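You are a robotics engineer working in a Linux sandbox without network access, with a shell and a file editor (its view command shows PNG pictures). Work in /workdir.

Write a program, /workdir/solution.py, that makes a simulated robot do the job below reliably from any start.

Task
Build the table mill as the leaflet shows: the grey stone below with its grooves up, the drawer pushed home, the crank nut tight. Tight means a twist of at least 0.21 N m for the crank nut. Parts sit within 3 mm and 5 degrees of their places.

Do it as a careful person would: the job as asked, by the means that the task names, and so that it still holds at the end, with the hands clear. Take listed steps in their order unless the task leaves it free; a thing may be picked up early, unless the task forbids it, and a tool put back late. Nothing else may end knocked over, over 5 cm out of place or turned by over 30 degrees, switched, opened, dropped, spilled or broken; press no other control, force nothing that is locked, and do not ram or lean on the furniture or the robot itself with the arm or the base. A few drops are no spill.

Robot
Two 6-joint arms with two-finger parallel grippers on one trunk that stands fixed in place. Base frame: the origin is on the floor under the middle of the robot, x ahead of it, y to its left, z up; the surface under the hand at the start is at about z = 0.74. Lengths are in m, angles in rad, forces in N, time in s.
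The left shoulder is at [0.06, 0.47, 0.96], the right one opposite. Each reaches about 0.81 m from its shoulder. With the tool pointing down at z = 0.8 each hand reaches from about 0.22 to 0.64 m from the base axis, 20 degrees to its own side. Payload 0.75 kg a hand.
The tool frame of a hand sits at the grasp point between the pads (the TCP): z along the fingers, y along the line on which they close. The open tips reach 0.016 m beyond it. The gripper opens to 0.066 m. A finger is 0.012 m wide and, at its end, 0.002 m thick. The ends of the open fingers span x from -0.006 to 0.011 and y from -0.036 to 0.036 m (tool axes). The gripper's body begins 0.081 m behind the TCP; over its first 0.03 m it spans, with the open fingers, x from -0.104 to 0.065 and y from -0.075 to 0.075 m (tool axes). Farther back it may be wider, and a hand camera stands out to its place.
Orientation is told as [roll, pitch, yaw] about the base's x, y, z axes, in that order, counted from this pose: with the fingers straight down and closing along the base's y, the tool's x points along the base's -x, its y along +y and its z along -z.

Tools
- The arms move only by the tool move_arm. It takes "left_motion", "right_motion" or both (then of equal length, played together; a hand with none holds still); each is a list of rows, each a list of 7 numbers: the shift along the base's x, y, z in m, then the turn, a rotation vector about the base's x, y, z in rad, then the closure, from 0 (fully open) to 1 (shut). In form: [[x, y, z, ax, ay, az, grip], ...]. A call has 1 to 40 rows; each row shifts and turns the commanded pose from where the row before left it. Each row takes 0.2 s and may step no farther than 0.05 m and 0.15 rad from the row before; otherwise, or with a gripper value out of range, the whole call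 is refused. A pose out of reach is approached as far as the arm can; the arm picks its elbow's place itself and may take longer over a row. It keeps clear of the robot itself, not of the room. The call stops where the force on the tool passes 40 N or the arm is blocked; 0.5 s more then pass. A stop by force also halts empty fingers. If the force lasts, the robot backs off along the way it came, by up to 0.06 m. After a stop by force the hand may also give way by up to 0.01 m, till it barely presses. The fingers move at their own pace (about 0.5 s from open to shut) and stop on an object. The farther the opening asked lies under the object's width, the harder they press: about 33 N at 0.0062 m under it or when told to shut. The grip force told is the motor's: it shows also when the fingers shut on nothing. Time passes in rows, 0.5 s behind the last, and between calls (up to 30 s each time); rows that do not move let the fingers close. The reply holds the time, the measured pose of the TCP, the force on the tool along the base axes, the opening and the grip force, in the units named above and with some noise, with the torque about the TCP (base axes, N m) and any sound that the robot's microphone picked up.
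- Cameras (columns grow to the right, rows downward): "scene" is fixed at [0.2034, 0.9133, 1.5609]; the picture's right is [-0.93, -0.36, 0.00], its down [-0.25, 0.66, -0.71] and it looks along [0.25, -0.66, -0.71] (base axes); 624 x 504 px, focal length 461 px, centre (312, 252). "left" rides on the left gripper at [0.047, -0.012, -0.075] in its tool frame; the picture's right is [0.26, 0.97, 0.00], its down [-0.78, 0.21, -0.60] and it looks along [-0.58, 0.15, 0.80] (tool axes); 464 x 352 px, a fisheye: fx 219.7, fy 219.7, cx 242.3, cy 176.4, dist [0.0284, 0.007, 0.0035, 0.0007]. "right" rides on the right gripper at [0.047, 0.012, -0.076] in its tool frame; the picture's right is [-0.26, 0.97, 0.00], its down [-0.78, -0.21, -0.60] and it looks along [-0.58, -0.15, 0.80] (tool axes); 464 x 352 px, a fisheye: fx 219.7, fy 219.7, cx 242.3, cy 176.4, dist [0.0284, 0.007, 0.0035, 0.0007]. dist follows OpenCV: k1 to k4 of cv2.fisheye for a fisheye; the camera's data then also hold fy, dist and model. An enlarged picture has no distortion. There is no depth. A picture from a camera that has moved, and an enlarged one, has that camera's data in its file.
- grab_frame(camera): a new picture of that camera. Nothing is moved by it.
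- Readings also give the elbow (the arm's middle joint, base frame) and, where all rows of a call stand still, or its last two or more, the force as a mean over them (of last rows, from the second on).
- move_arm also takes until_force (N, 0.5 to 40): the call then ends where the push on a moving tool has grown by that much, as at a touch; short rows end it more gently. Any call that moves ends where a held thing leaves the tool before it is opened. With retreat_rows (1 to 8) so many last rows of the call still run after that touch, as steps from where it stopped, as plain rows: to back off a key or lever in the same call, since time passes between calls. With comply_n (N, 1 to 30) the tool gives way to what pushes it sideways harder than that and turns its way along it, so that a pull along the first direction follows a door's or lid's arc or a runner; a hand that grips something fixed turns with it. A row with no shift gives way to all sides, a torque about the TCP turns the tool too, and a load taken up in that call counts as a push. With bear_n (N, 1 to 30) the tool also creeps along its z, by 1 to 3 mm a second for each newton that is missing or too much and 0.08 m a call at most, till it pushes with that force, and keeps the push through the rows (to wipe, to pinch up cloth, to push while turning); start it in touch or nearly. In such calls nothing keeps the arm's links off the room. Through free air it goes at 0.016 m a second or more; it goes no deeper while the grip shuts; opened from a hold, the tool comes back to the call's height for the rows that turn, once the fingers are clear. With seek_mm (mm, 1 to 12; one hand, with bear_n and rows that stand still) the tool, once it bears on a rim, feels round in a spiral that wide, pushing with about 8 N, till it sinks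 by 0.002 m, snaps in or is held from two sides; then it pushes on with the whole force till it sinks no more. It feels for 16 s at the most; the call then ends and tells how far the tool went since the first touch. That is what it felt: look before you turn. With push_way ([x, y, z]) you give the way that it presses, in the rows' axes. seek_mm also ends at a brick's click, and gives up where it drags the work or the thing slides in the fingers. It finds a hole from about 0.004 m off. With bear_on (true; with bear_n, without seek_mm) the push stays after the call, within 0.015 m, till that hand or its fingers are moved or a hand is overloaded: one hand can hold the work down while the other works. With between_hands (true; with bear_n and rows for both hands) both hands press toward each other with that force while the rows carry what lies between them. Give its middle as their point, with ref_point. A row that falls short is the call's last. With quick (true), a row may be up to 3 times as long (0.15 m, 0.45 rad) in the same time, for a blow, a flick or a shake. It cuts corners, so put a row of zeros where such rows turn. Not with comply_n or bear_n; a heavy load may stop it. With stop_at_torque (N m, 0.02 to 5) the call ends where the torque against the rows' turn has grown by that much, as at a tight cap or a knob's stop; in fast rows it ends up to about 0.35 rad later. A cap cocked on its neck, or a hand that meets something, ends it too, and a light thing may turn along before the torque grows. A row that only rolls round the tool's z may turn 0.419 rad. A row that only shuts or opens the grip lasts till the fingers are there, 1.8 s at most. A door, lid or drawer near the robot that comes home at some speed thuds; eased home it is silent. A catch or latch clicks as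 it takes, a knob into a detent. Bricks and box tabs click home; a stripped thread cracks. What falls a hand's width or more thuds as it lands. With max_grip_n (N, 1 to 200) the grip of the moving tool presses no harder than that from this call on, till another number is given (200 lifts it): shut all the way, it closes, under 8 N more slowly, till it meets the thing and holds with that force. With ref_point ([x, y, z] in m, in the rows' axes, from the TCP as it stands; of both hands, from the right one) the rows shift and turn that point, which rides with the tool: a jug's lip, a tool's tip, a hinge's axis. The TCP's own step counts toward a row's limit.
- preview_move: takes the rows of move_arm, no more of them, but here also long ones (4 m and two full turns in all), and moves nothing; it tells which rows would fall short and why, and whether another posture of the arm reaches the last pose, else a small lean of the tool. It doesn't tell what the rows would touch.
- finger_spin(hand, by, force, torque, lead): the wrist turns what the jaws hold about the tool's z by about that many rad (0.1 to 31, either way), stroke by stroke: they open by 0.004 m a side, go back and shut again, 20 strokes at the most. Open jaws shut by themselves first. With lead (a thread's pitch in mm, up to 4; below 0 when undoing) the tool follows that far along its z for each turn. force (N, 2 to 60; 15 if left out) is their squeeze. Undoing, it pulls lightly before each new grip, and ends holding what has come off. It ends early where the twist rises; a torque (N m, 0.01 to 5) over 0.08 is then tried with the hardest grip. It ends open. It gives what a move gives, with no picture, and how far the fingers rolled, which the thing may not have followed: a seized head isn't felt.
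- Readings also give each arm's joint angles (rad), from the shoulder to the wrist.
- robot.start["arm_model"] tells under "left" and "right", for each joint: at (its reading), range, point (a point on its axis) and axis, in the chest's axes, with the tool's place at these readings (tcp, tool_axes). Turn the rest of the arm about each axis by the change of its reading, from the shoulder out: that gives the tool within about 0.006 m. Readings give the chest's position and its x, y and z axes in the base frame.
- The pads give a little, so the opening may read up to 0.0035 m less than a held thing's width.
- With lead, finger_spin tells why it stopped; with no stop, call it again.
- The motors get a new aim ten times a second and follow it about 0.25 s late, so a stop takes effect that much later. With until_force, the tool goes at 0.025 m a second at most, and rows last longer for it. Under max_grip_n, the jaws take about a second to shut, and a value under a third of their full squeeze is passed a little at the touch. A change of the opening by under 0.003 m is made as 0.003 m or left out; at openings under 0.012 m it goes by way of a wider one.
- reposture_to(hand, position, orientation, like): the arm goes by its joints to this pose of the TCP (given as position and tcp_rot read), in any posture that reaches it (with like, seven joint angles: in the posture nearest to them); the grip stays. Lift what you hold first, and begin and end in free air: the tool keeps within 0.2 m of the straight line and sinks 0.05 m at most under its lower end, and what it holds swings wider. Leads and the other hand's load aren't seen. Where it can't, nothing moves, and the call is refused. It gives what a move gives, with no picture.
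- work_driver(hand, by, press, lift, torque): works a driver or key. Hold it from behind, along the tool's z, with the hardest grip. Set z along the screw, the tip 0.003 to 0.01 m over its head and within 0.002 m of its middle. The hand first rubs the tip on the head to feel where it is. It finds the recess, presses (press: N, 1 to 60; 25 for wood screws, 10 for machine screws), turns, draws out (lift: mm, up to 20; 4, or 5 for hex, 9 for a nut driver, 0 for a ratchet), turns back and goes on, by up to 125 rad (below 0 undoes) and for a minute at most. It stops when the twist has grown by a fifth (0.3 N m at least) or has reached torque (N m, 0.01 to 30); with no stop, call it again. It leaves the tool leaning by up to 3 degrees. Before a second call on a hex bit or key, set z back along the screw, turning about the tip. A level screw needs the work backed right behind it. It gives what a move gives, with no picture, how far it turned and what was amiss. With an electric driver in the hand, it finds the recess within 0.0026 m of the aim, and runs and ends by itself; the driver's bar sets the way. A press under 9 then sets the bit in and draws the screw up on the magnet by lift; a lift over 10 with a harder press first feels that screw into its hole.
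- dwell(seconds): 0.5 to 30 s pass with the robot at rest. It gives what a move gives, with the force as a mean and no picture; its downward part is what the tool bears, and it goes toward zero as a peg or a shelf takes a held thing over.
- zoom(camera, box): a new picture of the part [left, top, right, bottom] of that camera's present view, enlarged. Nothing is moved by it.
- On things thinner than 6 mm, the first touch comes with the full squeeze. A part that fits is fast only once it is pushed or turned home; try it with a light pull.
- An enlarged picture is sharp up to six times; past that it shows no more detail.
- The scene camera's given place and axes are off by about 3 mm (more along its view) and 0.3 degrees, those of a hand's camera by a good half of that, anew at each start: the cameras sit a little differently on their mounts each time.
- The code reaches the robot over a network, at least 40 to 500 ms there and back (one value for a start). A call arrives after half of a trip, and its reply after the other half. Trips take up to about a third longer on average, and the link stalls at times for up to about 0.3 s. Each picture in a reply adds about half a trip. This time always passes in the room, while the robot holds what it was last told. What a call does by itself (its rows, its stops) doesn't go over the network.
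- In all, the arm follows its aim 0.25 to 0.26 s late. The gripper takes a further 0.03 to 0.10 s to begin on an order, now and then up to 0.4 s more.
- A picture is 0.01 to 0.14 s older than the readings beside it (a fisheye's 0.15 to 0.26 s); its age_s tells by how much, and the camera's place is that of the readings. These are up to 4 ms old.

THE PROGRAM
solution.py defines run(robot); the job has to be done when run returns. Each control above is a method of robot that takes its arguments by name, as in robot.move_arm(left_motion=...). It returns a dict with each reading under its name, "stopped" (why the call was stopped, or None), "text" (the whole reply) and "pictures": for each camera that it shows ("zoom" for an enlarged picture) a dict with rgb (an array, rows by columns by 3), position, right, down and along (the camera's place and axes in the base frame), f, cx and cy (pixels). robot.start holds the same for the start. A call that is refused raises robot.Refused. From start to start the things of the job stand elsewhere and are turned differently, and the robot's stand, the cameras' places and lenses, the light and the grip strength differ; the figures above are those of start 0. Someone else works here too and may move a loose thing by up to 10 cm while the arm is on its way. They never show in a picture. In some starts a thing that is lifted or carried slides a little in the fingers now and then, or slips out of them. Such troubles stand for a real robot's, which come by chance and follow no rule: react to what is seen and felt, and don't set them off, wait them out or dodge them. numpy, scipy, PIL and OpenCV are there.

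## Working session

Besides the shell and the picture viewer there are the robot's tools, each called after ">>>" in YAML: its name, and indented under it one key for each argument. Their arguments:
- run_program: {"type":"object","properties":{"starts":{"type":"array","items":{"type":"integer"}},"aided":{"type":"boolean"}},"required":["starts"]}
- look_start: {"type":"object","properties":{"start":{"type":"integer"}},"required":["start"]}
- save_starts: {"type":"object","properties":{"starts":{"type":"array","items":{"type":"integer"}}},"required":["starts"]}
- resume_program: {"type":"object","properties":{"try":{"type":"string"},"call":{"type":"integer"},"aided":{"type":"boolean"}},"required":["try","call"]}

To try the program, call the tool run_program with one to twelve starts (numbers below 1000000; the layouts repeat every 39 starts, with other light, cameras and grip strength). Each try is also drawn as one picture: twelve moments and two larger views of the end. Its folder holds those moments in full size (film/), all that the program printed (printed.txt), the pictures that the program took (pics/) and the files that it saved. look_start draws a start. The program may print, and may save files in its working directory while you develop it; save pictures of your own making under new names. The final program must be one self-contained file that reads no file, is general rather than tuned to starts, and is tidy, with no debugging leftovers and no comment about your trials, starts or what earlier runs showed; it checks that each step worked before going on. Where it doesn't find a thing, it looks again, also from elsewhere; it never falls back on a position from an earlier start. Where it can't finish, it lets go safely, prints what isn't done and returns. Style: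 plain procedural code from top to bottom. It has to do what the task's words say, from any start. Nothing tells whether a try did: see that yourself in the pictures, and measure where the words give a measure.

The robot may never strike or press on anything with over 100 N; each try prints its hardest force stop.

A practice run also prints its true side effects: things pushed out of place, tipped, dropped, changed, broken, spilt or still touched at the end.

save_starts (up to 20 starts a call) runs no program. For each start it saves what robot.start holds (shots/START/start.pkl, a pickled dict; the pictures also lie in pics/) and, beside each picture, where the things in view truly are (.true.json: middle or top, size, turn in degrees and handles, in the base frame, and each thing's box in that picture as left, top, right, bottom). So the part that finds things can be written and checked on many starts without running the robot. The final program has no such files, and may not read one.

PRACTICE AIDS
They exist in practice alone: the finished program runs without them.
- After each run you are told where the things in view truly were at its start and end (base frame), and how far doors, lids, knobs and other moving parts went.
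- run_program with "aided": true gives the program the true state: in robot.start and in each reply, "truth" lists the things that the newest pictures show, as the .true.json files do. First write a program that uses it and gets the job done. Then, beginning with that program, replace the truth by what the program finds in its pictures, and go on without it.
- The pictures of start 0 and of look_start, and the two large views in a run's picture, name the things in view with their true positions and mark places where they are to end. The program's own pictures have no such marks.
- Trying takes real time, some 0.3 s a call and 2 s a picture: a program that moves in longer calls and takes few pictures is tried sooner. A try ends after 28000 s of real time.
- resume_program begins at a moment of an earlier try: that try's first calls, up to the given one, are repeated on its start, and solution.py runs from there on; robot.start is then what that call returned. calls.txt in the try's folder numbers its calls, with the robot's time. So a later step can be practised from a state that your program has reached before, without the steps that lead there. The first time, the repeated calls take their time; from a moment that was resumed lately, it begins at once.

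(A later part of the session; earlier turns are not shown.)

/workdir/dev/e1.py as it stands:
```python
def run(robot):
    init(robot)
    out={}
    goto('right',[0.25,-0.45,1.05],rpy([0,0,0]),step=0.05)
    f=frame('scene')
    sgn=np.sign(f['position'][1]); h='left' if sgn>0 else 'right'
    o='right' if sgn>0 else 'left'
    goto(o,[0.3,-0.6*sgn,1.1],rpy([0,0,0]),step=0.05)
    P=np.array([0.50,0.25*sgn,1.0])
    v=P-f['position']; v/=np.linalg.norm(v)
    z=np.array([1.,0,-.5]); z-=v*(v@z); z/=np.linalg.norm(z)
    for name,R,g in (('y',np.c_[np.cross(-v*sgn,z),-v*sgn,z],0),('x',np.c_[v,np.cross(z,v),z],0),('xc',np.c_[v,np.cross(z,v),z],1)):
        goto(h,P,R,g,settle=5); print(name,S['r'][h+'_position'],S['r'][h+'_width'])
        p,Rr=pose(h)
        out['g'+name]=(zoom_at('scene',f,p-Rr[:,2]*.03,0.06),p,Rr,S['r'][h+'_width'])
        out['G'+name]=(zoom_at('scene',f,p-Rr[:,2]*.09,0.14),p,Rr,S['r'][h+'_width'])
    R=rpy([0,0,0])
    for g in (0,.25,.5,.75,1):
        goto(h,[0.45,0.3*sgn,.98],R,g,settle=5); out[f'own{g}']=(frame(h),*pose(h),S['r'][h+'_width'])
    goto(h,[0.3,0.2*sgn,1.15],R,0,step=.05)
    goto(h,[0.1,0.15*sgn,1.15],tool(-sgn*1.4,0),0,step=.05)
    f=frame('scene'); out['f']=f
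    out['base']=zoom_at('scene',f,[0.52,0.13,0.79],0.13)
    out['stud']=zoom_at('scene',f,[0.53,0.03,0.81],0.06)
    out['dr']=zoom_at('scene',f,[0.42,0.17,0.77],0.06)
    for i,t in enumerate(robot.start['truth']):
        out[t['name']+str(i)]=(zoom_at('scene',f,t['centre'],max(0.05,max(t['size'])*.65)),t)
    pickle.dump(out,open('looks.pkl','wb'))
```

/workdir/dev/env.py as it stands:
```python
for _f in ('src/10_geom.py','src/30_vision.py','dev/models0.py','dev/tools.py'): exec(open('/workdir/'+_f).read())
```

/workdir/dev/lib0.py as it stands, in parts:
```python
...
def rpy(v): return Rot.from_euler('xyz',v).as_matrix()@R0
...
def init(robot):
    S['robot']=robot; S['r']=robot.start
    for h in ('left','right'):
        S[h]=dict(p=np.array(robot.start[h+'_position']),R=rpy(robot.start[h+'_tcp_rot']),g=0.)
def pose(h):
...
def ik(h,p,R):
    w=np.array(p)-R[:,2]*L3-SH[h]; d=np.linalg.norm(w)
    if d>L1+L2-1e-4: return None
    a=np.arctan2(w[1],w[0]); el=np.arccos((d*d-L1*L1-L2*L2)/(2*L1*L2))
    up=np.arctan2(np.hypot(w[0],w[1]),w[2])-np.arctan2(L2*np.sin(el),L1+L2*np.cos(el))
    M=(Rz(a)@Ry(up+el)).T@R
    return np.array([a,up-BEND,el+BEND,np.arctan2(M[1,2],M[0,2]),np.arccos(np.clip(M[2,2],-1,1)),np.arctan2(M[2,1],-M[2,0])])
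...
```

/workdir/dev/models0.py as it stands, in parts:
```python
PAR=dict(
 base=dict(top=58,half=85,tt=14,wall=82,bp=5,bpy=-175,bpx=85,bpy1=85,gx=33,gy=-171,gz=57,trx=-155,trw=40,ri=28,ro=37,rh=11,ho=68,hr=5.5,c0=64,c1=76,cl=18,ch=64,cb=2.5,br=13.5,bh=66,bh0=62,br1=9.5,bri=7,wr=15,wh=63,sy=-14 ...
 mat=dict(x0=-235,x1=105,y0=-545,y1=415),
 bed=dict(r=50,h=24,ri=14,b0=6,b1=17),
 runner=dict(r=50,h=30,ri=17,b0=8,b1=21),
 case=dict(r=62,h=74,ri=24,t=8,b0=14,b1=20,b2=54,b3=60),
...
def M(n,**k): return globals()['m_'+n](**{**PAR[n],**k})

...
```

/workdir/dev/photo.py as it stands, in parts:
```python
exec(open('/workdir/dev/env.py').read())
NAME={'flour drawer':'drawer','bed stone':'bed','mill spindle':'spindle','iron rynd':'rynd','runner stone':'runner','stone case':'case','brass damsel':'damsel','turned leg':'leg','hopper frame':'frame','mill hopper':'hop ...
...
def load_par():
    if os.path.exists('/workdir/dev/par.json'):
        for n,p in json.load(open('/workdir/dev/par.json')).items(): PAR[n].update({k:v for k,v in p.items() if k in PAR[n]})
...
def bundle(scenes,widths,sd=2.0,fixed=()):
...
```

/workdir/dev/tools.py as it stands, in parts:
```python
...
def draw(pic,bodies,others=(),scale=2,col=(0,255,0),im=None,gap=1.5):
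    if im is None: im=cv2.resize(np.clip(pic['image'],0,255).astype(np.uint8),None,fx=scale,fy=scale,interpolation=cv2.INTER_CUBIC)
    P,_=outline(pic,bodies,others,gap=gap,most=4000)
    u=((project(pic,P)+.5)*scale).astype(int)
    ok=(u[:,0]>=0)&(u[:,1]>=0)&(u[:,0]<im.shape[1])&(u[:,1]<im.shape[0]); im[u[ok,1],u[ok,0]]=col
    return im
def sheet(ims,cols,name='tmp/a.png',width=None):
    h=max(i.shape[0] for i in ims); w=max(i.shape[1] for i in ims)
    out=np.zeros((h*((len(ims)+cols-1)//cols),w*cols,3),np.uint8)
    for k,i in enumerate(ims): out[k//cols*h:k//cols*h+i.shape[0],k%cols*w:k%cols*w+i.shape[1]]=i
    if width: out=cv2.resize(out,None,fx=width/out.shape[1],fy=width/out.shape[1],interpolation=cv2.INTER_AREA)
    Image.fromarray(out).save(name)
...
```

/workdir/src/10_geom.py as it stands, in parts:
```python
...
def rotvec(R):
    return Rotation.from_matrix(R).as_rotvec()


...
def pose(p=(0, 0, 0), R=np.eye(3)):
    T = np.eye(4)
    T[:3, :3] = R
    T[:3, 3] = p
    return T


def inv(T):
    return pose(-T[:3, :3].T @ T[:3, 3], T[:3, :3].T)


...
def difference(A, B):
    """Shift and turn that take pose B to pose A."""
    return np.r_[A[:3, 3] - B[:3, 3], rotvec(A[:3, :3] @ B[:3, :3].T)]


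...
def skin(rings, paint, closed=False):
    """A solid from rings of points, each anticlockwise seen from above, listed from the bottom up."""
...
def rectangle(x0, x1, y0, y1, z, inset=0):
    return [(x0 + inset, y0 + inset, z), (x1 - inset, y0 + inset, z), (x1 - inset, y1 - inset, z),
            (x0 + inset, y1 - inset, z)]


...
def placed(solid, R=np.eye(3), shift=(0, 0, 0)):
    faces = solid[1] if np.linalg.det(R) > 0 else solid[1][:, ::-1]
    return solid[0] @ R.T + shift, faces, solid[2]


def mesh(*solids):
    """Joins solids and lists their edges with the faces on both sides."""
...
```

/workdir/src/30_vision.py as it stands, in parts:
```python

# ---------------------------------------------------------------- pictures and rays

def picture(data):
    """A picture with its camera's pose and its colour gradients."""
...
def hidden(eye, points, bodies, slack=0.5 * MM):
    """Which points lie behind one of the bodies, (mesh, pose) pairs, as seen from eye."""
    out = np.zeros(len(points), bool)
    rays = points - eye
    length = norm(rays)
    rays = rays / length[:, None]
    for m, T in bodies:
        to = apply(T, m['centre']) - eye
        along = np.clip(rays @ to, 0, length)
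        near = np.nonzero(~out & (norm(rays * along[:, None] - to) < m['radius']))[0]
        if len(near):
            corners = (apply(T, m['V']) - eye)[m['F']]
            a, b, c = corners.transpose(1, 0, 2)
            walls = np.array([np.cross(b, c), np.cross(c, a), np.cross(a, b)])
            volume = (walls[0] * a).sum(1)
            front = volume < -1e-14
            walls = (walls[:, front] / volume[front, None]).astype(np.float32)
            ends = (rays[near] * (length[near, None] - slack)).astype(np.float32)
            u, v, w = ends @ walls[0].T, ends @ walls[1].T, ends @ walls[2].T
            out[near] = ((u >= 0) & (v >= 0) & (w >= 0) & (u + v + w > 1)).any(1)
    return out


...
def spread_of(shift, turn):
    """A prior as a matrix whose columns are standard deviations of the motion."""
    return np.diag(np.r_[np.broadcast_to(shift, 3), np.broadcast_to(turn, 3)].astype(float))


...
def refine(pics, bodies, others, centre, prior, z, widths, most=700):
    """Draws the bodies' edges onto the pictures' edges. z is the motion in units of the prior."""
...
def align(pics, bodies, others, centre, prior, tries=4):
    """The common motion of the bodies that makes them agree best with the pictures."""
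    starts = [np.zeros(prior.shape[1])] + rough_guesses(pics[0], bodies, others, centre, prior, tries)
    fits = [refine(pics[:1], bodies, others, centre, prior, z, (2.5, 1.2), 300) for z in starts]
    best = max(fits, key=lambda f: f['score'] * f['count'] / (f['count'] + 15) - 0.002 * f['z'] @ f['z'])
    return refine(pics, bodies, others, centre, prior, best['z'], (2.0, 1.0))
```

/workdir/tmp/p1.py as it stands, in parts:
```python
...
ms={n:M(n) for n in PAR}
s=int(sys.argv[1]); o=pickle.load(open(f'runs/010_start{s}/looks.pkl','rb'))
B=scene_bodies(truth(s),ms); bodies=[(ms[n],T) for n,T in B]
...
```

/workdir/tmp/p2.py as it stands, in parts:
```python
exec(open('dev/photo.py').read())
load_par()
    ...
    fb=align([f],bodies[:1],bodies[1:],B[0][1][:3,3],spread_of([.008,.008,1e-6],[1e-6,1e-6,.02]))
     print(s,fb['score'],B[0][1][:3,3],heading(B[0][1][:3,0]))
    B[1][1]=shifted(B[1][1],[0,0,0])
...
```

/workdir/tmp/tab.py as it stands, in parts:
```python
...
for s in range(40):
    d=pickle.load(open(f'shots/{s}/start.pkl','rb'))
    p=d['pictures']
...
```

View /workdir/tmp/b.png

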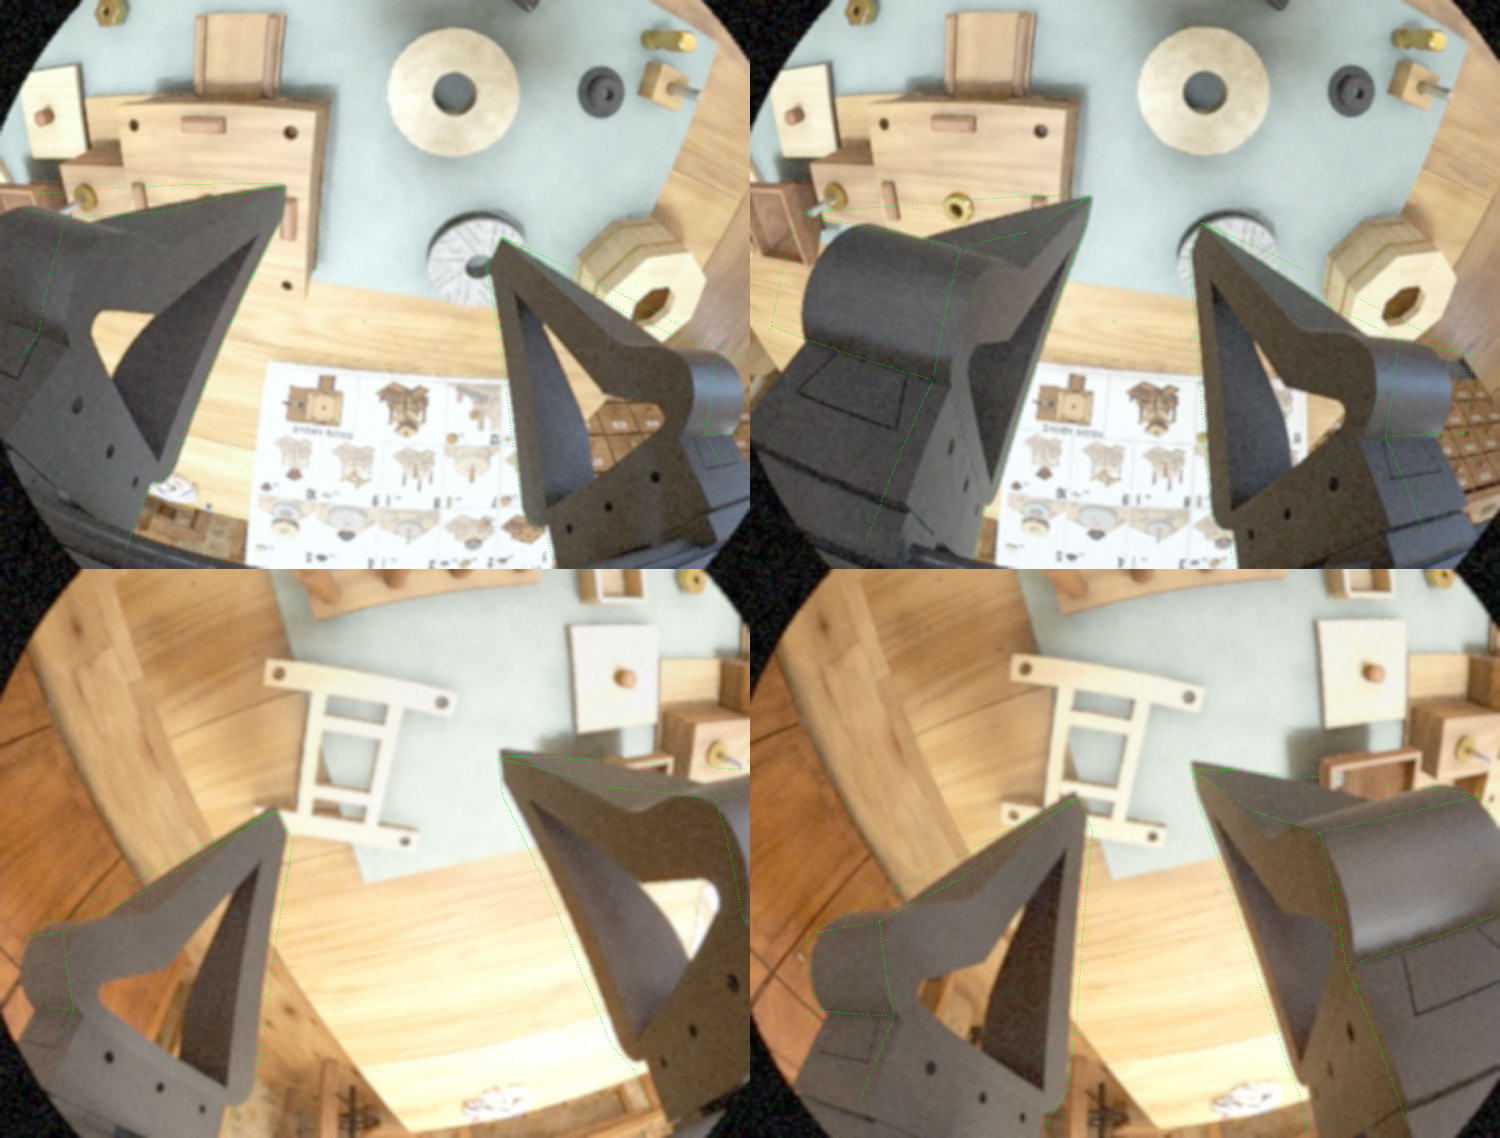

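```bash
cd /workdir; sed -i 's/^     print(s,fb/    print(s,fb/' tmp/p2.py; python3 tmp/p2.py | tail -24 | head -18
cat >> dev/models0.py <<'E'
PAR['tip']=dict(x0=-6,x1=6,zt=16,t=2,xa=-20.5,xb=18.5,ym=21,im=4.6,gap=0)
def m_tip(x0,x1,zt,t,xa,xb,ym,im,gap):
    m=mesh(skin([rectangle(xa,xb,im,ym,-28),rectangle(x0,x1,gap,t,zt)],'hand'))
    k=(m['V'][m['E']][:,:,2]>-.02).any(1)
    for a in('E','sides','drawn'): m[a]=m[a][k]
    return m
E
cat > tmp/p3.py <<'E'
src=open('dev/photo.py').read().replace("exec(open('/workdir/dev/env.py').read())","")
for _f in ('src/10_geom.py','src/30_vision.py','dev/models0.py','dev/tools.py'): exec(open(_f).read().replace('volume < -1e-14','volume*np.linalg.det(T) < -1e-14'))
exec(src); load_par()
R0=np.diag([-1.,1,-1]); rpy=lambda v: Rotation.from_euler('xyz',v).as_matrix()@R0
scenes=[]; e=1e-7
def add(f,p,R,w):
    pic=picture(f); pic['T']=inv(pose(p,R))@pic['T']
    scenes.append(dict(pics=[pic],cam=[.0008]*3+[.002]*3,c=pic['T'][:3,3].copy(),T0=pic['T'].copy(),B=[['tip',pose([0,w/2,0]),[e]*6],['tip',pose([0,-w/2,0],np.diag([1,-1,1])),[e]*6]],w=w))
for s in (7,31,2,25):
    o=pickle.load(open(f'runs/010_start{s}/looks.pkl','rb'))
    for k in ('own0','own0.25','own0.5','own0.75'): add(*o[k])
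for s in range(30):
    d=pickle.load(open(f'shots/{s}/start.pkl','rb'))
    for h in('left','right'): add(d['pictures'][h],d[h+'_position'],rpy(d[h+'_tcp_rot']),d[h+'_width'])
bundle(scenes,(1.5,1,1,.7,.5,.4,.3),fixed=[('tip','zt')])
D=np.array([difference(sc['pics'][0]['T'],sc['T0']) for sc in scenes])*1e3; print(D[:16],D[16::2].mean(0),D[17::2].mean(0),D[16:].std(0))
D=np.array([sc['pics'][0]['T'][:3,3] for sc in scenes])*1e3; print(D[16::2].mean(0),D[17::2].mean(0),D[16::2].std(0))
D=np.array([sc['T0'][:3,3] for sc in scenes])*1e3; print(D[16::2].mean(0),D[17::2].mean(0),D[16::2].std(0))
print([rotvec(sc['T0'][:3,:3]) for sc in scenes[16:22]])
m=M('tip'); ims=[]
for i in (0,2,8,10):
    sc=scenes[i]; p=dict(sc['pics'][0]); p['image']=255*(p['image']/255).clip(0,1)**.5
    ims.append(draw(p,[(m,b[1]) for b in sc['B']],scale=3)[200:750,150:1250])
sheet(ims,2,'tmp/b.png',1500)
E
python3 tmp/p3.py
```

```text
{'base': 0.62, 'mat': 0.58, 'bed': 0.52, 'runner': 0.63, 'frame': 0.71, 'hopper': 0.74, 'lid': 0.75, 'rack': 0.75, 'drawer': 0.66, 'nut': 0.62, 'case': 0.6, 'block': 0.77, 'spindle': 0.65, 'rynd': 0.76, 'damsel': 0.6, 'crank': 0.56, 'leg': 0.62}
base top=60.0 half=84.8 tt=15.6 wall=82.6 bp=8.2 bpy=-174.3 bpx=84.7 bpy1=84.4 gx=31.6 gy=-171.1 gz=59.9 trx=-154.7 trw=40.3 ri=27.5 ro=37.0 rh=15.2 ho=68.0 hr=5.5 c0=64.0 c1=76.0 cl=18.0 ch=68.2 cb=3.0 br=13.4 bh=68.2 bh0=65.1 br1=11.4 bri=7.1 wr=13.8 wh=66.2 sy=-140.0 sr=3.9 sh=98.2 dw=27.7
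mat x0=-244.4 x1=104.2 y0=-514.0 y1=423.8
bed r=50.0 h=24.0 ri=14.2 b0=9.1 b1=17.4
runner r=50.0 h=30.0 ri=16.2 b0=11.2 b1=21.6
case r=63.0 h=74.0 ri=25.9 t=10.0 b0=14.5 b1=20.0 b2=52.5 b3=57.9
lid a=48.9 z0=7.5 z1=11.6 kr=8.8 kh=31.0 kh0=27.9 kr1=5.9 ua=40.1
hopper a=48.1 h=72.0 z2=56.0 ai=44.0 a1=29.1 z1=14.2 fa=32.0 fz0=13.9 fz1=18.0 na=22.1 oi=22.0
frame lx=79.9 y0=57.1 y1=78.9 h=12.0 ho=68.0 hr=6.0 x0=26.2 x1=37.9 s0=26.1 s1=37.9
drawer x0=-25.2 x1=38.6 w=26.0 h=31.8 t=3.9 kz=16.5 kr0=3.5 kr1=6.0 kx=-39.3
rynd r=24.0 t=2.0 hr=16.0 hz=10.9 hr1=13.5 h=14.0 ri=5.5
damsel r=9.4 z0=11.9 z1=16.1 rw=6.8 z2=28.5 z3=29.9 r1=8.9 z4=53.0 r2=6.9 h=55.0
spindle r=5.0 h=64.0 z=61.9 r1=3.5
block a=16.9 h=24.6
leg tr=4.9 z0=14.2 r=8.9 z1=23.9 rs=8.3 z2=106.2 z3=115.0 z4=127.1 h=130.0 r1=3.0
rack a=16.9 l=91.9 h=13.8
nut r=13.9 lobe=1.2 h=17.7 z0=6.7 ri=4.6 rn=8.8
crank hr=13.0 hh=14.1 ri=4.6 aw=6.6 az0=0.7 az1=8.1 ax=59.1 px=53.1 pr=7.7 ph=46.0 wx=-43.6 wx1=-37.6 ww=18.4 w0=7.6 wh=13.7
{'tip': 0.7}
tip x0=-1.6 x1=8.5 zt=16.0 t=1.0 xa=-17.6 xb=16.8 ym=21.8 im=4.4 gap=-0.1
[[ 2.8929 -0.6812 -1.557   0.7106  0.8329 -1.5995]
 [ 2.895  -0.6221 -1.4822  0.4159  0.6633 -0.9048]
 [ 2.9274 -0.5916 -0.9806  0.4002  0.8434 -0.442 ]
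 [ 2.2571 -0.318   0.4512  0.4829  0.5737 -0.1603]
 [-0.2887  1.1739  2.0395  0.4794  0.7032 -1.6153]
 [-0.0615  1.2297  1.7841  0.3928  0.5278 -0.7908]
 [-0.1302  1.3772  1.8672  0.3366  0.4603 -0.3043]
 [-0.1062  1.2996  1.4261  0.0585  0.2477  0.0848]
 [-0.3751 -0.596   0.8251 -2.1027 -0.1819  3.907 ]
 [-0.3222 -0.9114  1.2053 -2.1115 -0.2161  3.34  ]
 [-0.4981 -0.322   0.8244 -1.2458 -0.4082  1.57  ]
 [-0.4844 -0.3815  0.6551 -1.155  -0.4001  1.0299]
 [ 1.853  -0.8102 -3.2486  0.2637 -0.4078  1.74  ]
 [ 1.6977 -0.8089 -2.6106  0.0032 -0.2706  1.4737]
 [ 1.5972 -0.9322 -2.4661  0.8082 -0.5137  0.7514]
 [ 1.232  -1.3225 -1.0623  0.4345 -0.2673  0.7114]] [-0.2526  0.133   0.5452 -0.0404  0.1489  0.155 ] [-0.2929 -0.0323 -0.3862 -0.3817 -0.185   0.5971] [1.672  1.1033 1.543  0.8444 0.6303 1.3342]
[ 46.936  -12.3236 -75.4041] [ 46.803   12.3981 -75.1603] [1.5693 1.0826 1.4925]
[ 47.1886 -12.4566 -75.9493] [ 47.0958  12.4304 -74.774 ] [0.7719 0.8361 0.1514]
[array([-0.5434, -0.419 ,  1.2654]), array([-0.4468, -0.583 ,  1.7599]), array([-0.5448, -0.4179,  1.2644]), array([-0.4495, -0.5823,  1.7598]), array([-0.5435, -0.4193,  1.2621]), array([-0.4479, -0.5828,  1.7583])]
```

View /workdir/tmp/b.png

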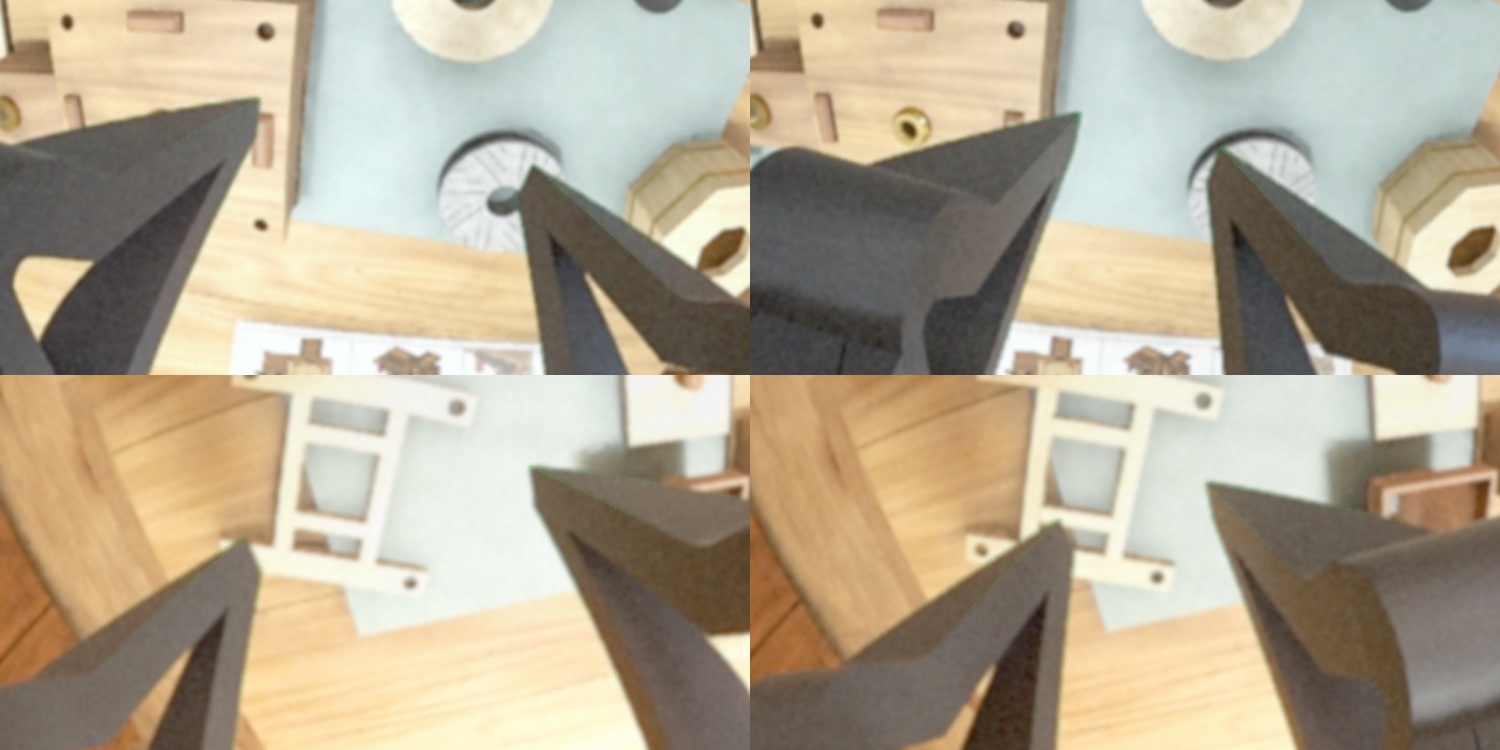

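```bash
cd /workdir
cat > tmp/c1.py <<'E'
exec(open('dev/lib0.py').read()); _fk=fk
exec(open('dev/photo.py').read()); load_par()
ms={n:M(n) for n in PAR}; SC=dict(zip((7,2,31,25,22,5),pickle.load(open('tmp/sc.pkl','rb'))))
def tipm(sg):
    m=mesh(placed(skin([rectangle(-17.6,16.8,4.4,21.8,-28),rectangle(-1.6,8.5,-.1,1,16)],'hand'),np.diag([1,sg,1])))
    k=(m['V'][m['E']][:,:,2]>-.02).any(1)
    for a in('E','sides','drawn'): m[a]=m[a][k]
    return m
def upm(sg): return mesh(placed(skin([rectangle(-22,22,6,27,-85),rectangle(-28,29,6,27,-56),rectangle(-24,29,5,27,-43),rectangle(-17.6,16.8,4.4,21.8,-28)],'hand'),np.diag([1,sg,1])))
TIP={s:tipm(s) for s in(1,-1)}; UPM={s:upm(s) for s in (1,-1)}
s=int(sys.argv[1]); o=pickle.load(open(f'runs/009_start{s}/cal.pkl','rb')); bodies=[(ms[b[0]],b[1]) for b in SC[s]['B']]
out=[]; ims=[]
for h in('left','right'):
    D=[d for d in o if d['h']==h]; w=.0659; pics=[]
    X=[inv(pose(d['r'][h+'_position'],rpy(d['r'][h+'_tcp_rot'])))@picture(d['f'])['T'] for d in D]
    X0=pose(np.mean([x[:3,3] for x in X],0),Rotation.from_matrix([x[:3,:3] for x in X]).mean().as_matrix())
    for d in D[:8]: p=picture(d['f']); p['T']=X0; pics.append(p)
    tips=[(TIP[g],pose([0,g*w/2,0])) for g in(1,-1)]; ups=[(UPM[g],pose([0,g*w/2,0])) for g in(1,-1)]
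    pr=spread_of(.0018,.003); f=align(pics,tips,[],X0[:3,3],pr); X1=inv(f['motion'])@X0; print(h,'mount',pr@f['z']*1e3,f['score'])
    for d in D:
        pic=picture(d['f']); Tr=pic['T']@inv(X0); pic['T']=Tr@X1
        q=ik(h,Tr[:3,3],Tr[:3,:3]); _,_,pts,ax=_fk(h,q); c=pic['T'][:3,3].copy()
        Jc=np.c_[np.cross(ax,c-pts),ax].T; pr=np.c_[Jc*[.01,.015,.015,.04,.04,.04],spread_of(.002,.01)]
        occ=[(m,Tr@T) for m,T in tips+ups]
        f=align([pic],bodies,occ,c,pr)
        pic['T']=inv(f['motion'])@pic['T']; Tt=pic['T']@inv(X1); occ=[(m,Tt@T) for m,T in tips+ups]
        f=refine([pic],bodies,occ,pic['T'][:3,3],spread_of(.003,.02),np.zeros(6),(1.5,1,1)); pic['T']=inv(f['motion'])@pic['T']; Tt=pic['T']@inv(X1)
        out.append(dict(h=h,Tr=Tr,Tt=Tt,score=f['score'],n=f['count'],info=f['info'],c=pic['T'][:3,3],cmd=d['cmd'],force=d['r'][h+'_mean force'],torque=d['r'][h+'_ft_torque']))
        if len(out)%14==0: ims.append(draw(pic,bodies,occ,scale=2))
    print(np.round([x['score'] for x in out if x['h']==h],2))
pickle.dump(out,open(f'tmp/cal{s}.pkl','wb')); sheet(ims[:4],2,f'tmp/a.png',1400)
E
export OMP_NUM_THREADS=1 OPENBLAS_NUM_THREADS=1; time (python3 tmp/c1.py 22 > tmp/o1 & python3 tmp/c1.py 5 > tmp/o2; wait; python3 tmp/c1.py 7); cat tmp/o1 tmp/o2
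```

```text
left mount [-2.8041  1.0613  1.6691 -0.0259 -0.1865  2.853 ] 0.7738215926819639
[0.62 0.62 0.63 0.63 0.63 0.67 0.63 0.62 0.62 0.64 0.62 0.62 0.63 0.67 0.59 0.67 0.6  0.62 0.63 0.63 0.61 0.65 0.65 0.65 0.6  0.63 0.64 0.65 0.62 0.58 0.6  0.64 0.64 0.65 0.62 0.6  0.62 0.64 0.61
 0.66]
right mount [-1.2972  0.0789 -1.3436  2.1198  0.3167  0.7091] 0.7357192273944638
[0.56 0.54 0.54 0.56 0.59 0.55 0.52 0.51 0.57 0.52 0.49 0.55 0.54 0.58 0.56 0.62 0.55 0.56 0.55 0.58 0.52 0.55 0.56 0.58 0.53 0.61 0.53 0.56 0.56 0.53 0.51 0.53 0.58 0.56 0.5  0.54 0.54 0.6  0.52
 0.58]
left mount [ 2.6346  0.6689 -3.1358  1.7244 -1.2526 -0.7681] 0.7767337358530769
[0.58 0.6  0.62 0.63 0.63 0.66 0.61 0.61 0.62 0.63 0.58 0.6  0.59 0.67 0.6  0.62 0.6  0.62 0.6  0.6  0.6  0.62 0.65 0.64 0.59 0.64 0.6  0.62 0.6  0.58 0.6  0.62 0.63 0.63 0.58 0.59 0.61 0.63 0.57
 0.61]
right mount [-0.0339 -1.6366 -0.8134  4.4259  1.1715 -1.1394] 0.7301138545731688
[0.56 0.53 0.55 0.55 0.56 0.52 0.51 0.49 0.54 0.52 0.49 0.54 0.53 0.57 0.57 0.59 0.54 0.55 0.54 0.57 0.51 0.54 0.55 0.57 0.52 0.57 0.53 0.53 0.52 0.51 0.52 0.55 0.57 0.56 0.51 0.51 0.52 0.56 0.5
 0.57]
left mount [ 2.3581 -0.179  -1.0102  0.6868 -1.6037 -0.0101] 0.773310716251812
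[0.61 0.61 0.6  0.65 0.62 0.66 0.63 0.62 0.63 0.65 0.63 0.61 0.62 0.67 0.61 0.65 0.57 0.63 0.61 0.63 0.6  0.64 0.67 0.64 0.61 0.62 0.66 0.65 0.6  0.57 0.61 0.65 0.65 0.66 0.63 0.59 0.63 0.63 0.6
 0.66]
right mount [ 1.0279  1.4615 -0.7922  3.5158 -2.2147 -4.7576] 0.7202438157701896
[0.52 0.55 0.53 0.54 0.55 0.51 0.52 0.49 0.54 0.5  0.51 0.49 0.54 0.57 0.54 0.6  0.55 0.54 0.54 0.56 0.49 0.54 0.56 0.58 0.51 0.59 0.53 0.56 0.54 0.5  0.51 0.55 0.59 0.56 0.49 0.52 0.56 0.59 0.48
 0.57]
real	1m45.538s
user	2m33.543s
sys	0m1.754s
```

View /workdir/tmp/a.png

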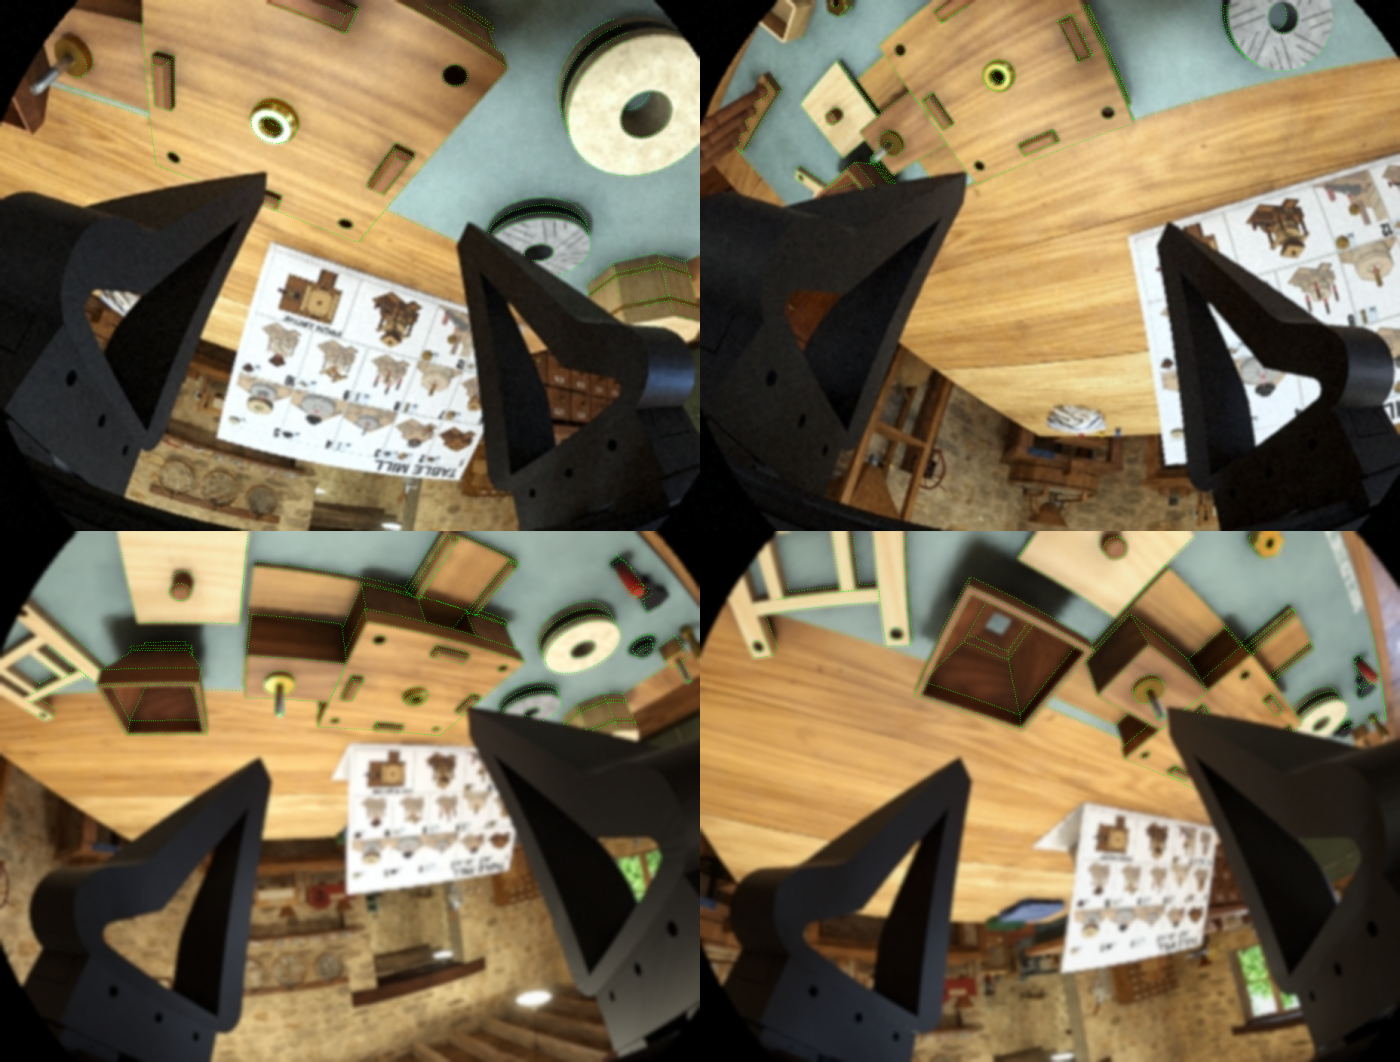

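```bash
cd /workdir; cat > tmp/c2.py <<'E'
exec(open('dev/lib0.py').read()); _fk=fk
exec(open('src/10_geom.py').read())
np.set_printoptions(precision=1,suppress=True,linewidth=220)
for s in (7,22,5):
  o=pickle.load(open(f'tmp/cal{s}.pkl','rb'))
  for h in('left','right'):
    D=[d for d in o if d['h']==h]
    E=np.array([difference(d['Tt'],d['Tr']) for d in D])*1e3
    Q=np.array([ik(h,d['Tr'][:3,3],d['Tr'][:3,:3]) for d in D]); Qc=np.array([ik(h,*d['cmd']) for d in D])
    print(s,h,'err mean',E.mean(0),'sd',E.std(0))
    Js=[];taus=[]
    for q in Q:
        p,R,pts,ax=_fk(h,q); Js.append(np.c_[np.cross(ax,p-pts),ax].T)
        masses=[(0.8,(pts[0]+pts[2])/2,2),(0.9,(pts[2]*.4+.6*pts[3]),3),(0.85,pts[3]+R[:,2]*.085-R[:,0]*.012,6)]
        taus.append([sum(np.cross(c-pts[j],[0,0,-9.81*m])@ax[j] for m,c,k in masses if j<k) for j in range(6)])
    Js=np.array(Js); taus=np.array(taus); dq=np.array([np.linalg.solve(J,e) for J,e in zip(Js,E)])
    print('    dq mean',dq.mean(0),'sd',dq.std(0))
    W=np.array([1,1,1,.3,.3,.3])
    def test(name,feat):
        A=np.concatenate([np.concatenate([Js[i]*f[i] for f in feat]+[np.block([[D[i]['Tr'][:3,:3],np.zeros((3,3))],[np.zeros((3,3)),D[i]['Tr'][:3,:3]]])],1)*W[:,None] for i in range(len(D))])
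        x=np.linalg.solve(A.T@A+np.diag([1e-4]*(A.shape[1]-6)+[.1]*6),A.T@(E*W).ravel()); r=(E*W-(A@x).reshape(-1,6))/W
        print('   ',name,'res',r.std(0),x)
        return r
    one=Q*0+1
    test('off',[one]); test('off+tau',[one,taus]); r=test('off+tau+track',[one,taus,(Qc-Q)*100]); test('off+tau+sin',[one,taus,np.sin(Q),np.cos(Q)])
    if s==7 and h=='left': print(np.c_[Q*57.3,dq,taus*10,(Qc-Q)*1e3][:20])
E
python3 tmp/c2.py
```

```text
7 left err mean [ -1.1  -0.    1.9 -26.8   4.1  19.7] sd [1.5 1.  1.3 4.  5.8 8.5]
    dq mean [  5.9 -15.1  19.  -22.5 -19.1 -10.8] sd [3.3 4.3 9.4 3.5 5.3 5.7]
    off res [0.8 0.8 0.8 1.6 2.1 1.3] [  4.8 -10.6  14.  -21.1 -18.8 -12.9   0.5   0.4  -1.    0.8   0.2  -0. ]
    off+tau res [0.7 0.8 0.6 1.6 2.2 1.3] [  4.9 -15.8  10.7 -21.1 -18.6 -12.9   0.    0.6   1.    1.   -4.2  -5.7   0.4   0.3  -0.9   1.    0.4  -0. ]
    off+tau+track res [0.7 0.7 0.6 1.6 2.2 1.4] [  5.1 -15.2  10.1 -21.2 -18.7 -13.    0.    0.6   1.1  -0.3  -4.2 -19.5   1.1   0.5   0.5   0.5   0.2   0.2   0.6   0.5  -1.1   1.2   0.3  -0. ]
    off+tau+sin res [0.7 0.6 0.6 1.6 2.3 1.3] [  6.2  -6.7  18.3 -20.1 -17.3 -13.5   0.   -1.   -0.7   3.3  -2.1 -40.5   4.8   7.7   0.5   1.7  -0.8   1.1   2.   -1.8   2.1  -0.9   0.1   1.2  -0.1   0.2  -0.2   1.2   0.2  -0. ]
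[[ -16.2   37.5   44.7  -31.3   93.7   76.7    7.8  -18.2   26.9  -21.1  -23.   -10.7    0.    89.5   41.1    4.5    0.8   -0.    -3.4  -29.9   35.6   14.6  -41.3   19.3]
 [ -11.4   34.2   58.6  -37.8   81.9   71.3    7.8  -15.5   20.2  -19.4  -19.6  -10.8    0.    87.9   41.9    5.     0.7   -0.1   -2.3  -41.9   26.4   11.9  -28.9   -0.9]
 [ -63.5   26.4   74.4   38.8   77.4  -84.6    1.2  -16.4   20.8  -20.6  -19.4  -17.5    0.    80.3   40.9   -5.    -0.     0.1   -2.     2.7  -20.    -7.     7.9   -7.5]
 [ -42.2   34.1   52.7   14.8   83.6  -39.9    7.5  -15.8   21.3  -24.5  -21.7  -10.2    0.    88.7   42.8   -2.4    1.9    0.1   -0.1    6.5  -28.1   -2.5   17.7    3.5]
 [ -60.1   29.5   69.7   36.3   86.8 -100.1    0.9  -14.2   18.   -20.8  -17.6  -16.3    0.    81.9   39.8   -4.9   -1.     0.     1.5   -2.3    3.3   -9.8    2.1   -7.5]
 [ -26.3   19.4  102.9  -16.5   29.1   23.7    5.6  -13.    16.9  -22.5  -19.3   -9.2    0.    71.7   38.9    1.     4.    -0.    -7.4    4.7  -21.1   40.5   -1.6  -41.6]
 [ -64.    30.5   50.5   12.7   97.1  -75.7    4.7  -15.3   15.   -24.2  -16.1  -12.5    0.    83.8   40.8   -2.5    0.5    0.     2.3   -5.8   -5.4  -14.4   -0.5  -11.3]
 [ -53.5    4.7   93.8   21.4   60.4  -52.6    4.9  -15.5   16.1  -22.5  -18.6  -11.2    0.    61.4   43.7   -2.8    2.8   -0.    -0.1  -16.3    2.1   -2.3   -1.1    1.4]
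 [ -55.3   19.2   79.3    2.9   80.7  -78.8    5.8  -15.9   16.8  -24.7  -17.2   -9.9    0.    73.4   40.8   -1.3    0.3   -0.     0.4    2.7  -11.8  -20.    -0.3   -2.6]
 [ -26.7   16.1   91.4  -30.9   55.1   57.5    5.2  -14.1   19.   -21.8  -21.3  -10.6    0.    71.6   42.     3.4    2.    -0.1   -6.7   -0.8  -10.2   23.6  -12.8  -18.6]
 [ -34.1   39.2   44.    -7.2   91.2   25.7    5.   -17.    26.   -21.9  -19.8  -13.1    0.    91.9   42.2    1.3    1.6   -0.1  -11.7  -10.     2.3   17.4   -4.6  -10.9]
 [ -38.3   31.1   60.9   -4.1   85.8   28.     4.4  -11.8   15.1  -21.2  -19.3  -14.8    0.    85.5   42.     1.     1.1   -0.   -10.9  -21.8   -2.7   17.7    0.2   -5.9]
 [ -43.8   41.1   48.8    3.6   88.   -25.6    5.3  -12.6   17.6  -21.7  -18.9  -12.9    0.    93.1   42.1   -0.9    1.2    0.    -8.5   12.5  -37.     3.3   22.3  -11.6]
 [ -39.5   20.4   97.2   24.9   45.7  -63.9    4.8  -12.7   13.5  -25.1  -14.1   -7.1    0.    72.9   39.1   -2.5    2.    -0.     5.1  -19.5    2.7   -3.7   -1.7   -7.2]
 [ -38.2   -4.1  107.6   10.    74.    -2.5   10.1  -16.3   12.9  -26.4  -16.3   -3.     0.    49.1   41.1   -1.1    1.3    0.2  -17.3  -10.2    9.3   12.5   -0.8  -14. ]
 [ -48.2    2.4  105.9    1.7   53.5   -1.6    2.9  -10.8    9.7  -20.   -15.4  -15.1    0.    57.2   42.    -0.2    3.2    0.   -17.9   10.4  -18.7   19.5   -5.9  -21.5]
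 [ -29.7    2.   101.4  -15.4   59.6   68.6    5.4  -13.6   16.2  -23.1  -20.5  -10.6    0.    57.1   42.3    2.4    2.3    0.2  -13.1   -7.8    2.1   20.9  -25.   -23.2]
 [ -17.    39.9   66.   -43.9   71.    80.8    6.8  -15.9   26.9  -24.2  -24.4   -5.6    0.    90.8   40.6    5.1   -0.1   -0.1   -6.1  -12.     3.3    3.8  -25.5   -1.7]
 [ -34.7    7.3  104.4   -1.2   57.1   32.1    4.5  -12.1   12.4  -21.8  -16.2  -12.6    0.    60.7   40.2    0.6    2.2    0.1  -17.9  -18.1   13.7   24.8  -15.2  -36.2]
 [ -19.8   -4.   124.6  -14.3   25.    33.8    6.8  -16.2   15.4  -21.1  -15.   -10.7    0.    48.1   40.     0.9    4.5    0.1   -3.9  -15.4   12.5   32.5  -18.9  -38.4]]
7 right err mean [ -1.3   0.4   2.6  38.9  21.7 -51.6] sd [2.  1.6 2.3 6.2 6.6 8.7]
    dq mean [ -3.6 -17.6  26.2  22.3 -28.4  48.6] sd [ 4.2  9.2 17.6  7.1 10.6 10.3]
    off res [0.5 0.8 1.  1.7 1.8 1.3] [ -8.3  -3.7   9.1  31.7 -23.   39.4   1.4   1.5  -2.9   6.2  -3.2   0. ]
    off+tau res [0.5 0.8 0.8 1.9 1.9 1.1] [ -8.4 -11.4  25.5  31.5 -23.3  39.4   0.    0.8  -3.7  -4.8  -1.6   2.9   1.8   1.5  -2.5   6.1  -1.2   0. ]
    off+tau+track res [0.5 0.8 0.7 1.9 2.  1. ] [ -8.3 -11.8  33.7  31.3 -24.4  40.1   0.    0.8  -5.6  -4.5   0.9  -6.8  -0.3  -0.   -0.5   0.   -0.4  -0.2   1.9   1.5  -2.3   6.   -1.3   0. ]
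    off+tau+sin res [0.4 0.6 0.8 1.9 1.8 1.2] [-15.7 -33.2  50.5  29.7 -27.3  38.4   0.    3.8  -9.1  -5.1  -1.5 -23.2   9.3 -18.4  -0.6   1.    3.    1.    0.6   3.2   3.4   1.7   4.2   1.7   1.6   1.4  -1.7   6.   -1.2   0. ]
22 left err mean [  0.    0.3   2.  -14.6   7.2  -1.6] sd [0.9 0.7 1.  2.2 5.5 2.1]
    dq mean [  7.   -3.3  -1.5 -19.1   1.3  11.5] sd [2.3 5.3 7.3 5.2 6.3 6.4]
    off res [0.5 0.7 1.2 2.2 2.4 1.9] [  4.3  -2.2  -2.7 -14.    0.6   6.7   0.7   0.4  -0.4   5.2   1.7   0. ]
    off+tau res [0.5 0.6 1.2 1.9 2.2 1.8] [  4.3  -1.9  -5.  -14.1   1.1   6.7   0.   -0.1   0.7   7.7   1.6  33.3   0.2   0.4  -0.5   5.2  -0.5   0. ]
    off+tau+track res [0.5 0.6 1.1 2.  2.  1.6] [  4.7  -2.2  -3.9 -14.8   1.    6.7   0.   -0.    0.3   6.6   1.9  13.4   0.6  -0.4   0.1   0.1  -0.3  -0.4   0.4   0.5  -0.4   4.4  -0.2   0. ]
    off+tau+sin res [0.5 0.5 1.  1.9 2.2 1.5] [ 15.8   9.   -9.1 -14.5   4.3   5.7   0.    1.2  -0.   13.6  14.1  39.1   4.5  -8.5   5.1   1.6   0.1  -2.7 -11.8 -17.6  -5.5  -0.   -9.2   1.9   0.5   0.5  -0.3   5.   -1.6   0. ]
22 right err mean [  1.7  -5.8   3.   34.6  75.3 -72.8] sd [ 1.7  1.8  3.2  8.5  8.  14.5]
    dq mean [-27.   -1.3 -10.4  62.9  32.9  46.5] sd [2.4 5.9 9.9 3.7 7.1 5.2]
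    off res [0.5 0.6 0.6 2.3 1.4 1.3] [-24.    2.2 -11.3  57.8  30.   51.5   0.5  -0.5  -1.8  -3.4  -0.8   0.1]
    off+tau res [0.5 0.6 0.6 2.2 1.4 1.3] [-24.    1.1  -7.4  57.9  31.   51.3   0.    0.1  -0.9  -0.1  -4.1  12.2   0.5  -0.6  -1.8  -3.3  -0.5   0.1]
    off+tau+track res [0.5 0.6 0.6 2.2 1.4 1.3] [-23.9   1.6 -10.8  57.8  31.8  51.4   0.    0.1  -0.   -0.   -5.4  12.3   0.    0.3   0.4   0.2   0.5   0.2   0.5  -0.5  -1.9  -4.   -0.7   0.1]
    off+tau+sin res [0.5 0.5 0.5 2.  1.5 1. ] [-28.7  -3.4 -10.8  61.2  26.   51.9   0.    1.5  -0.7   6.8   7.   19.    2.4  -3.1   2.4   2.8   7.9  -0.7   4.8  -3.9  -7.7  -3.4  -7.3  -0.6   0.5  -0.6  -2.2  -3.2  -1.5   0.1]
5 left err mean [ -5.5  -3.3   4.6 -87.2 -14.7  48.8] sd [ 5.1  5.1  3.8 23.1 23.2 28.8]
    dq mean [   5.9  -64.5   93.9  -55.7 -100.4  -34.4] sd [10.5 23.7 51.3  9.8 27.3 29.4]
    off res [2.9 3.4 3.2 4.1 5.9 3.3] [  7.2 -39.9  37.  -52.4 -73.5 -36.7   7.5  -1.    1.6   1.8   3.8  -0. ]
    off+tau res [2.7 3.1 2.1 4.3 7.5 3.6] [  7.4 -62.9  20.5 -52.7 -72.5 -36.7   0.    2.5   5.3  24.8  -2.7 -59.2   5.8  -1.1   1.8   2.5  -1.7  -0. ]
    off+tau+track res [2.7 2.7 2.  4.4 6.  4.9] [  6.8 -62.   20.2 -51.8 -75.9 -37.9   0.    2.8   5.2  18.2  -0.4 -18.7   5.5   1.4  -0.2   2.1  -2.1   3.7   6.5  -0.7   1.    2.7  -2.   -0. ]
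    off+tau+sin res [2.  2.1 2.2 5.  7.4 5.1] [  11.5  -85.5  104.8  -43.5  -82.5  -36.9    0.     1.3  -12.2   30.9   -0.6 -206.5   20.9    1.    -2.6   10.3    4.7   11.8   10.3   25.1   19.4   -8.9   11.1    0.1    3.1   -1.6    3.5    3.7   -1.1   -0. ]
5 right err mean [  3.3  -6.8  -0.3 -25.7  17.3  20.7] sd [2.  1.2 1.5 9.9 4.8 9.4]
    dq mean [-17.4  13.2 -30.1  14.3  51.4 -40.3] sd [ 3.8 11.8 22.7  8.3 14.1 13.6]
    off res [0.7 1.4 1.1 2.5 2.4 2.1] [-12.9   5.4  -4.5   4.9  31.9 -32.5  -2.2  -0.5  -2.3  -7.2   2.2  -0. ]
    off+tau res [0.6 1.4 1.  2.8 2.4 2. ] [-12.9   9.3  11.3   4.7  31.3 -32.5   0.   -0.3  -4.1  -5.    1.5   2.7  -1.7  -0.5  -2.5  -7.2   3.2  -0. ]
    off+tau+track res [0.7 1.4 1.  2.7 2.4 1.9] [-12.8   8.9   6.    4.8  31.  -32.8   0.   -0.4  -2.9  -3.7   1.4   9.3  -0.8  -0.2  -0.   -1.1  -0.6  -1.   -1.6  -0.8  -2.2  -4.8   3.5  -0. ]
    off+tau+sin res [0.8 1.  0.8 2.1 2.3 2.1] [-23.5  -0.2   6.9  11.9  27.5 -33.1   0.    4.5  -5.1   5.6  28.9  99.4   3.4 -22.1   3.7  -4.7  12.5  -8.4  13.1 -17.4 -15.8  -6.9 -15.8   0.2  -1.4  -0.6  -2.7  -7.   -0.6  -0. ]
```

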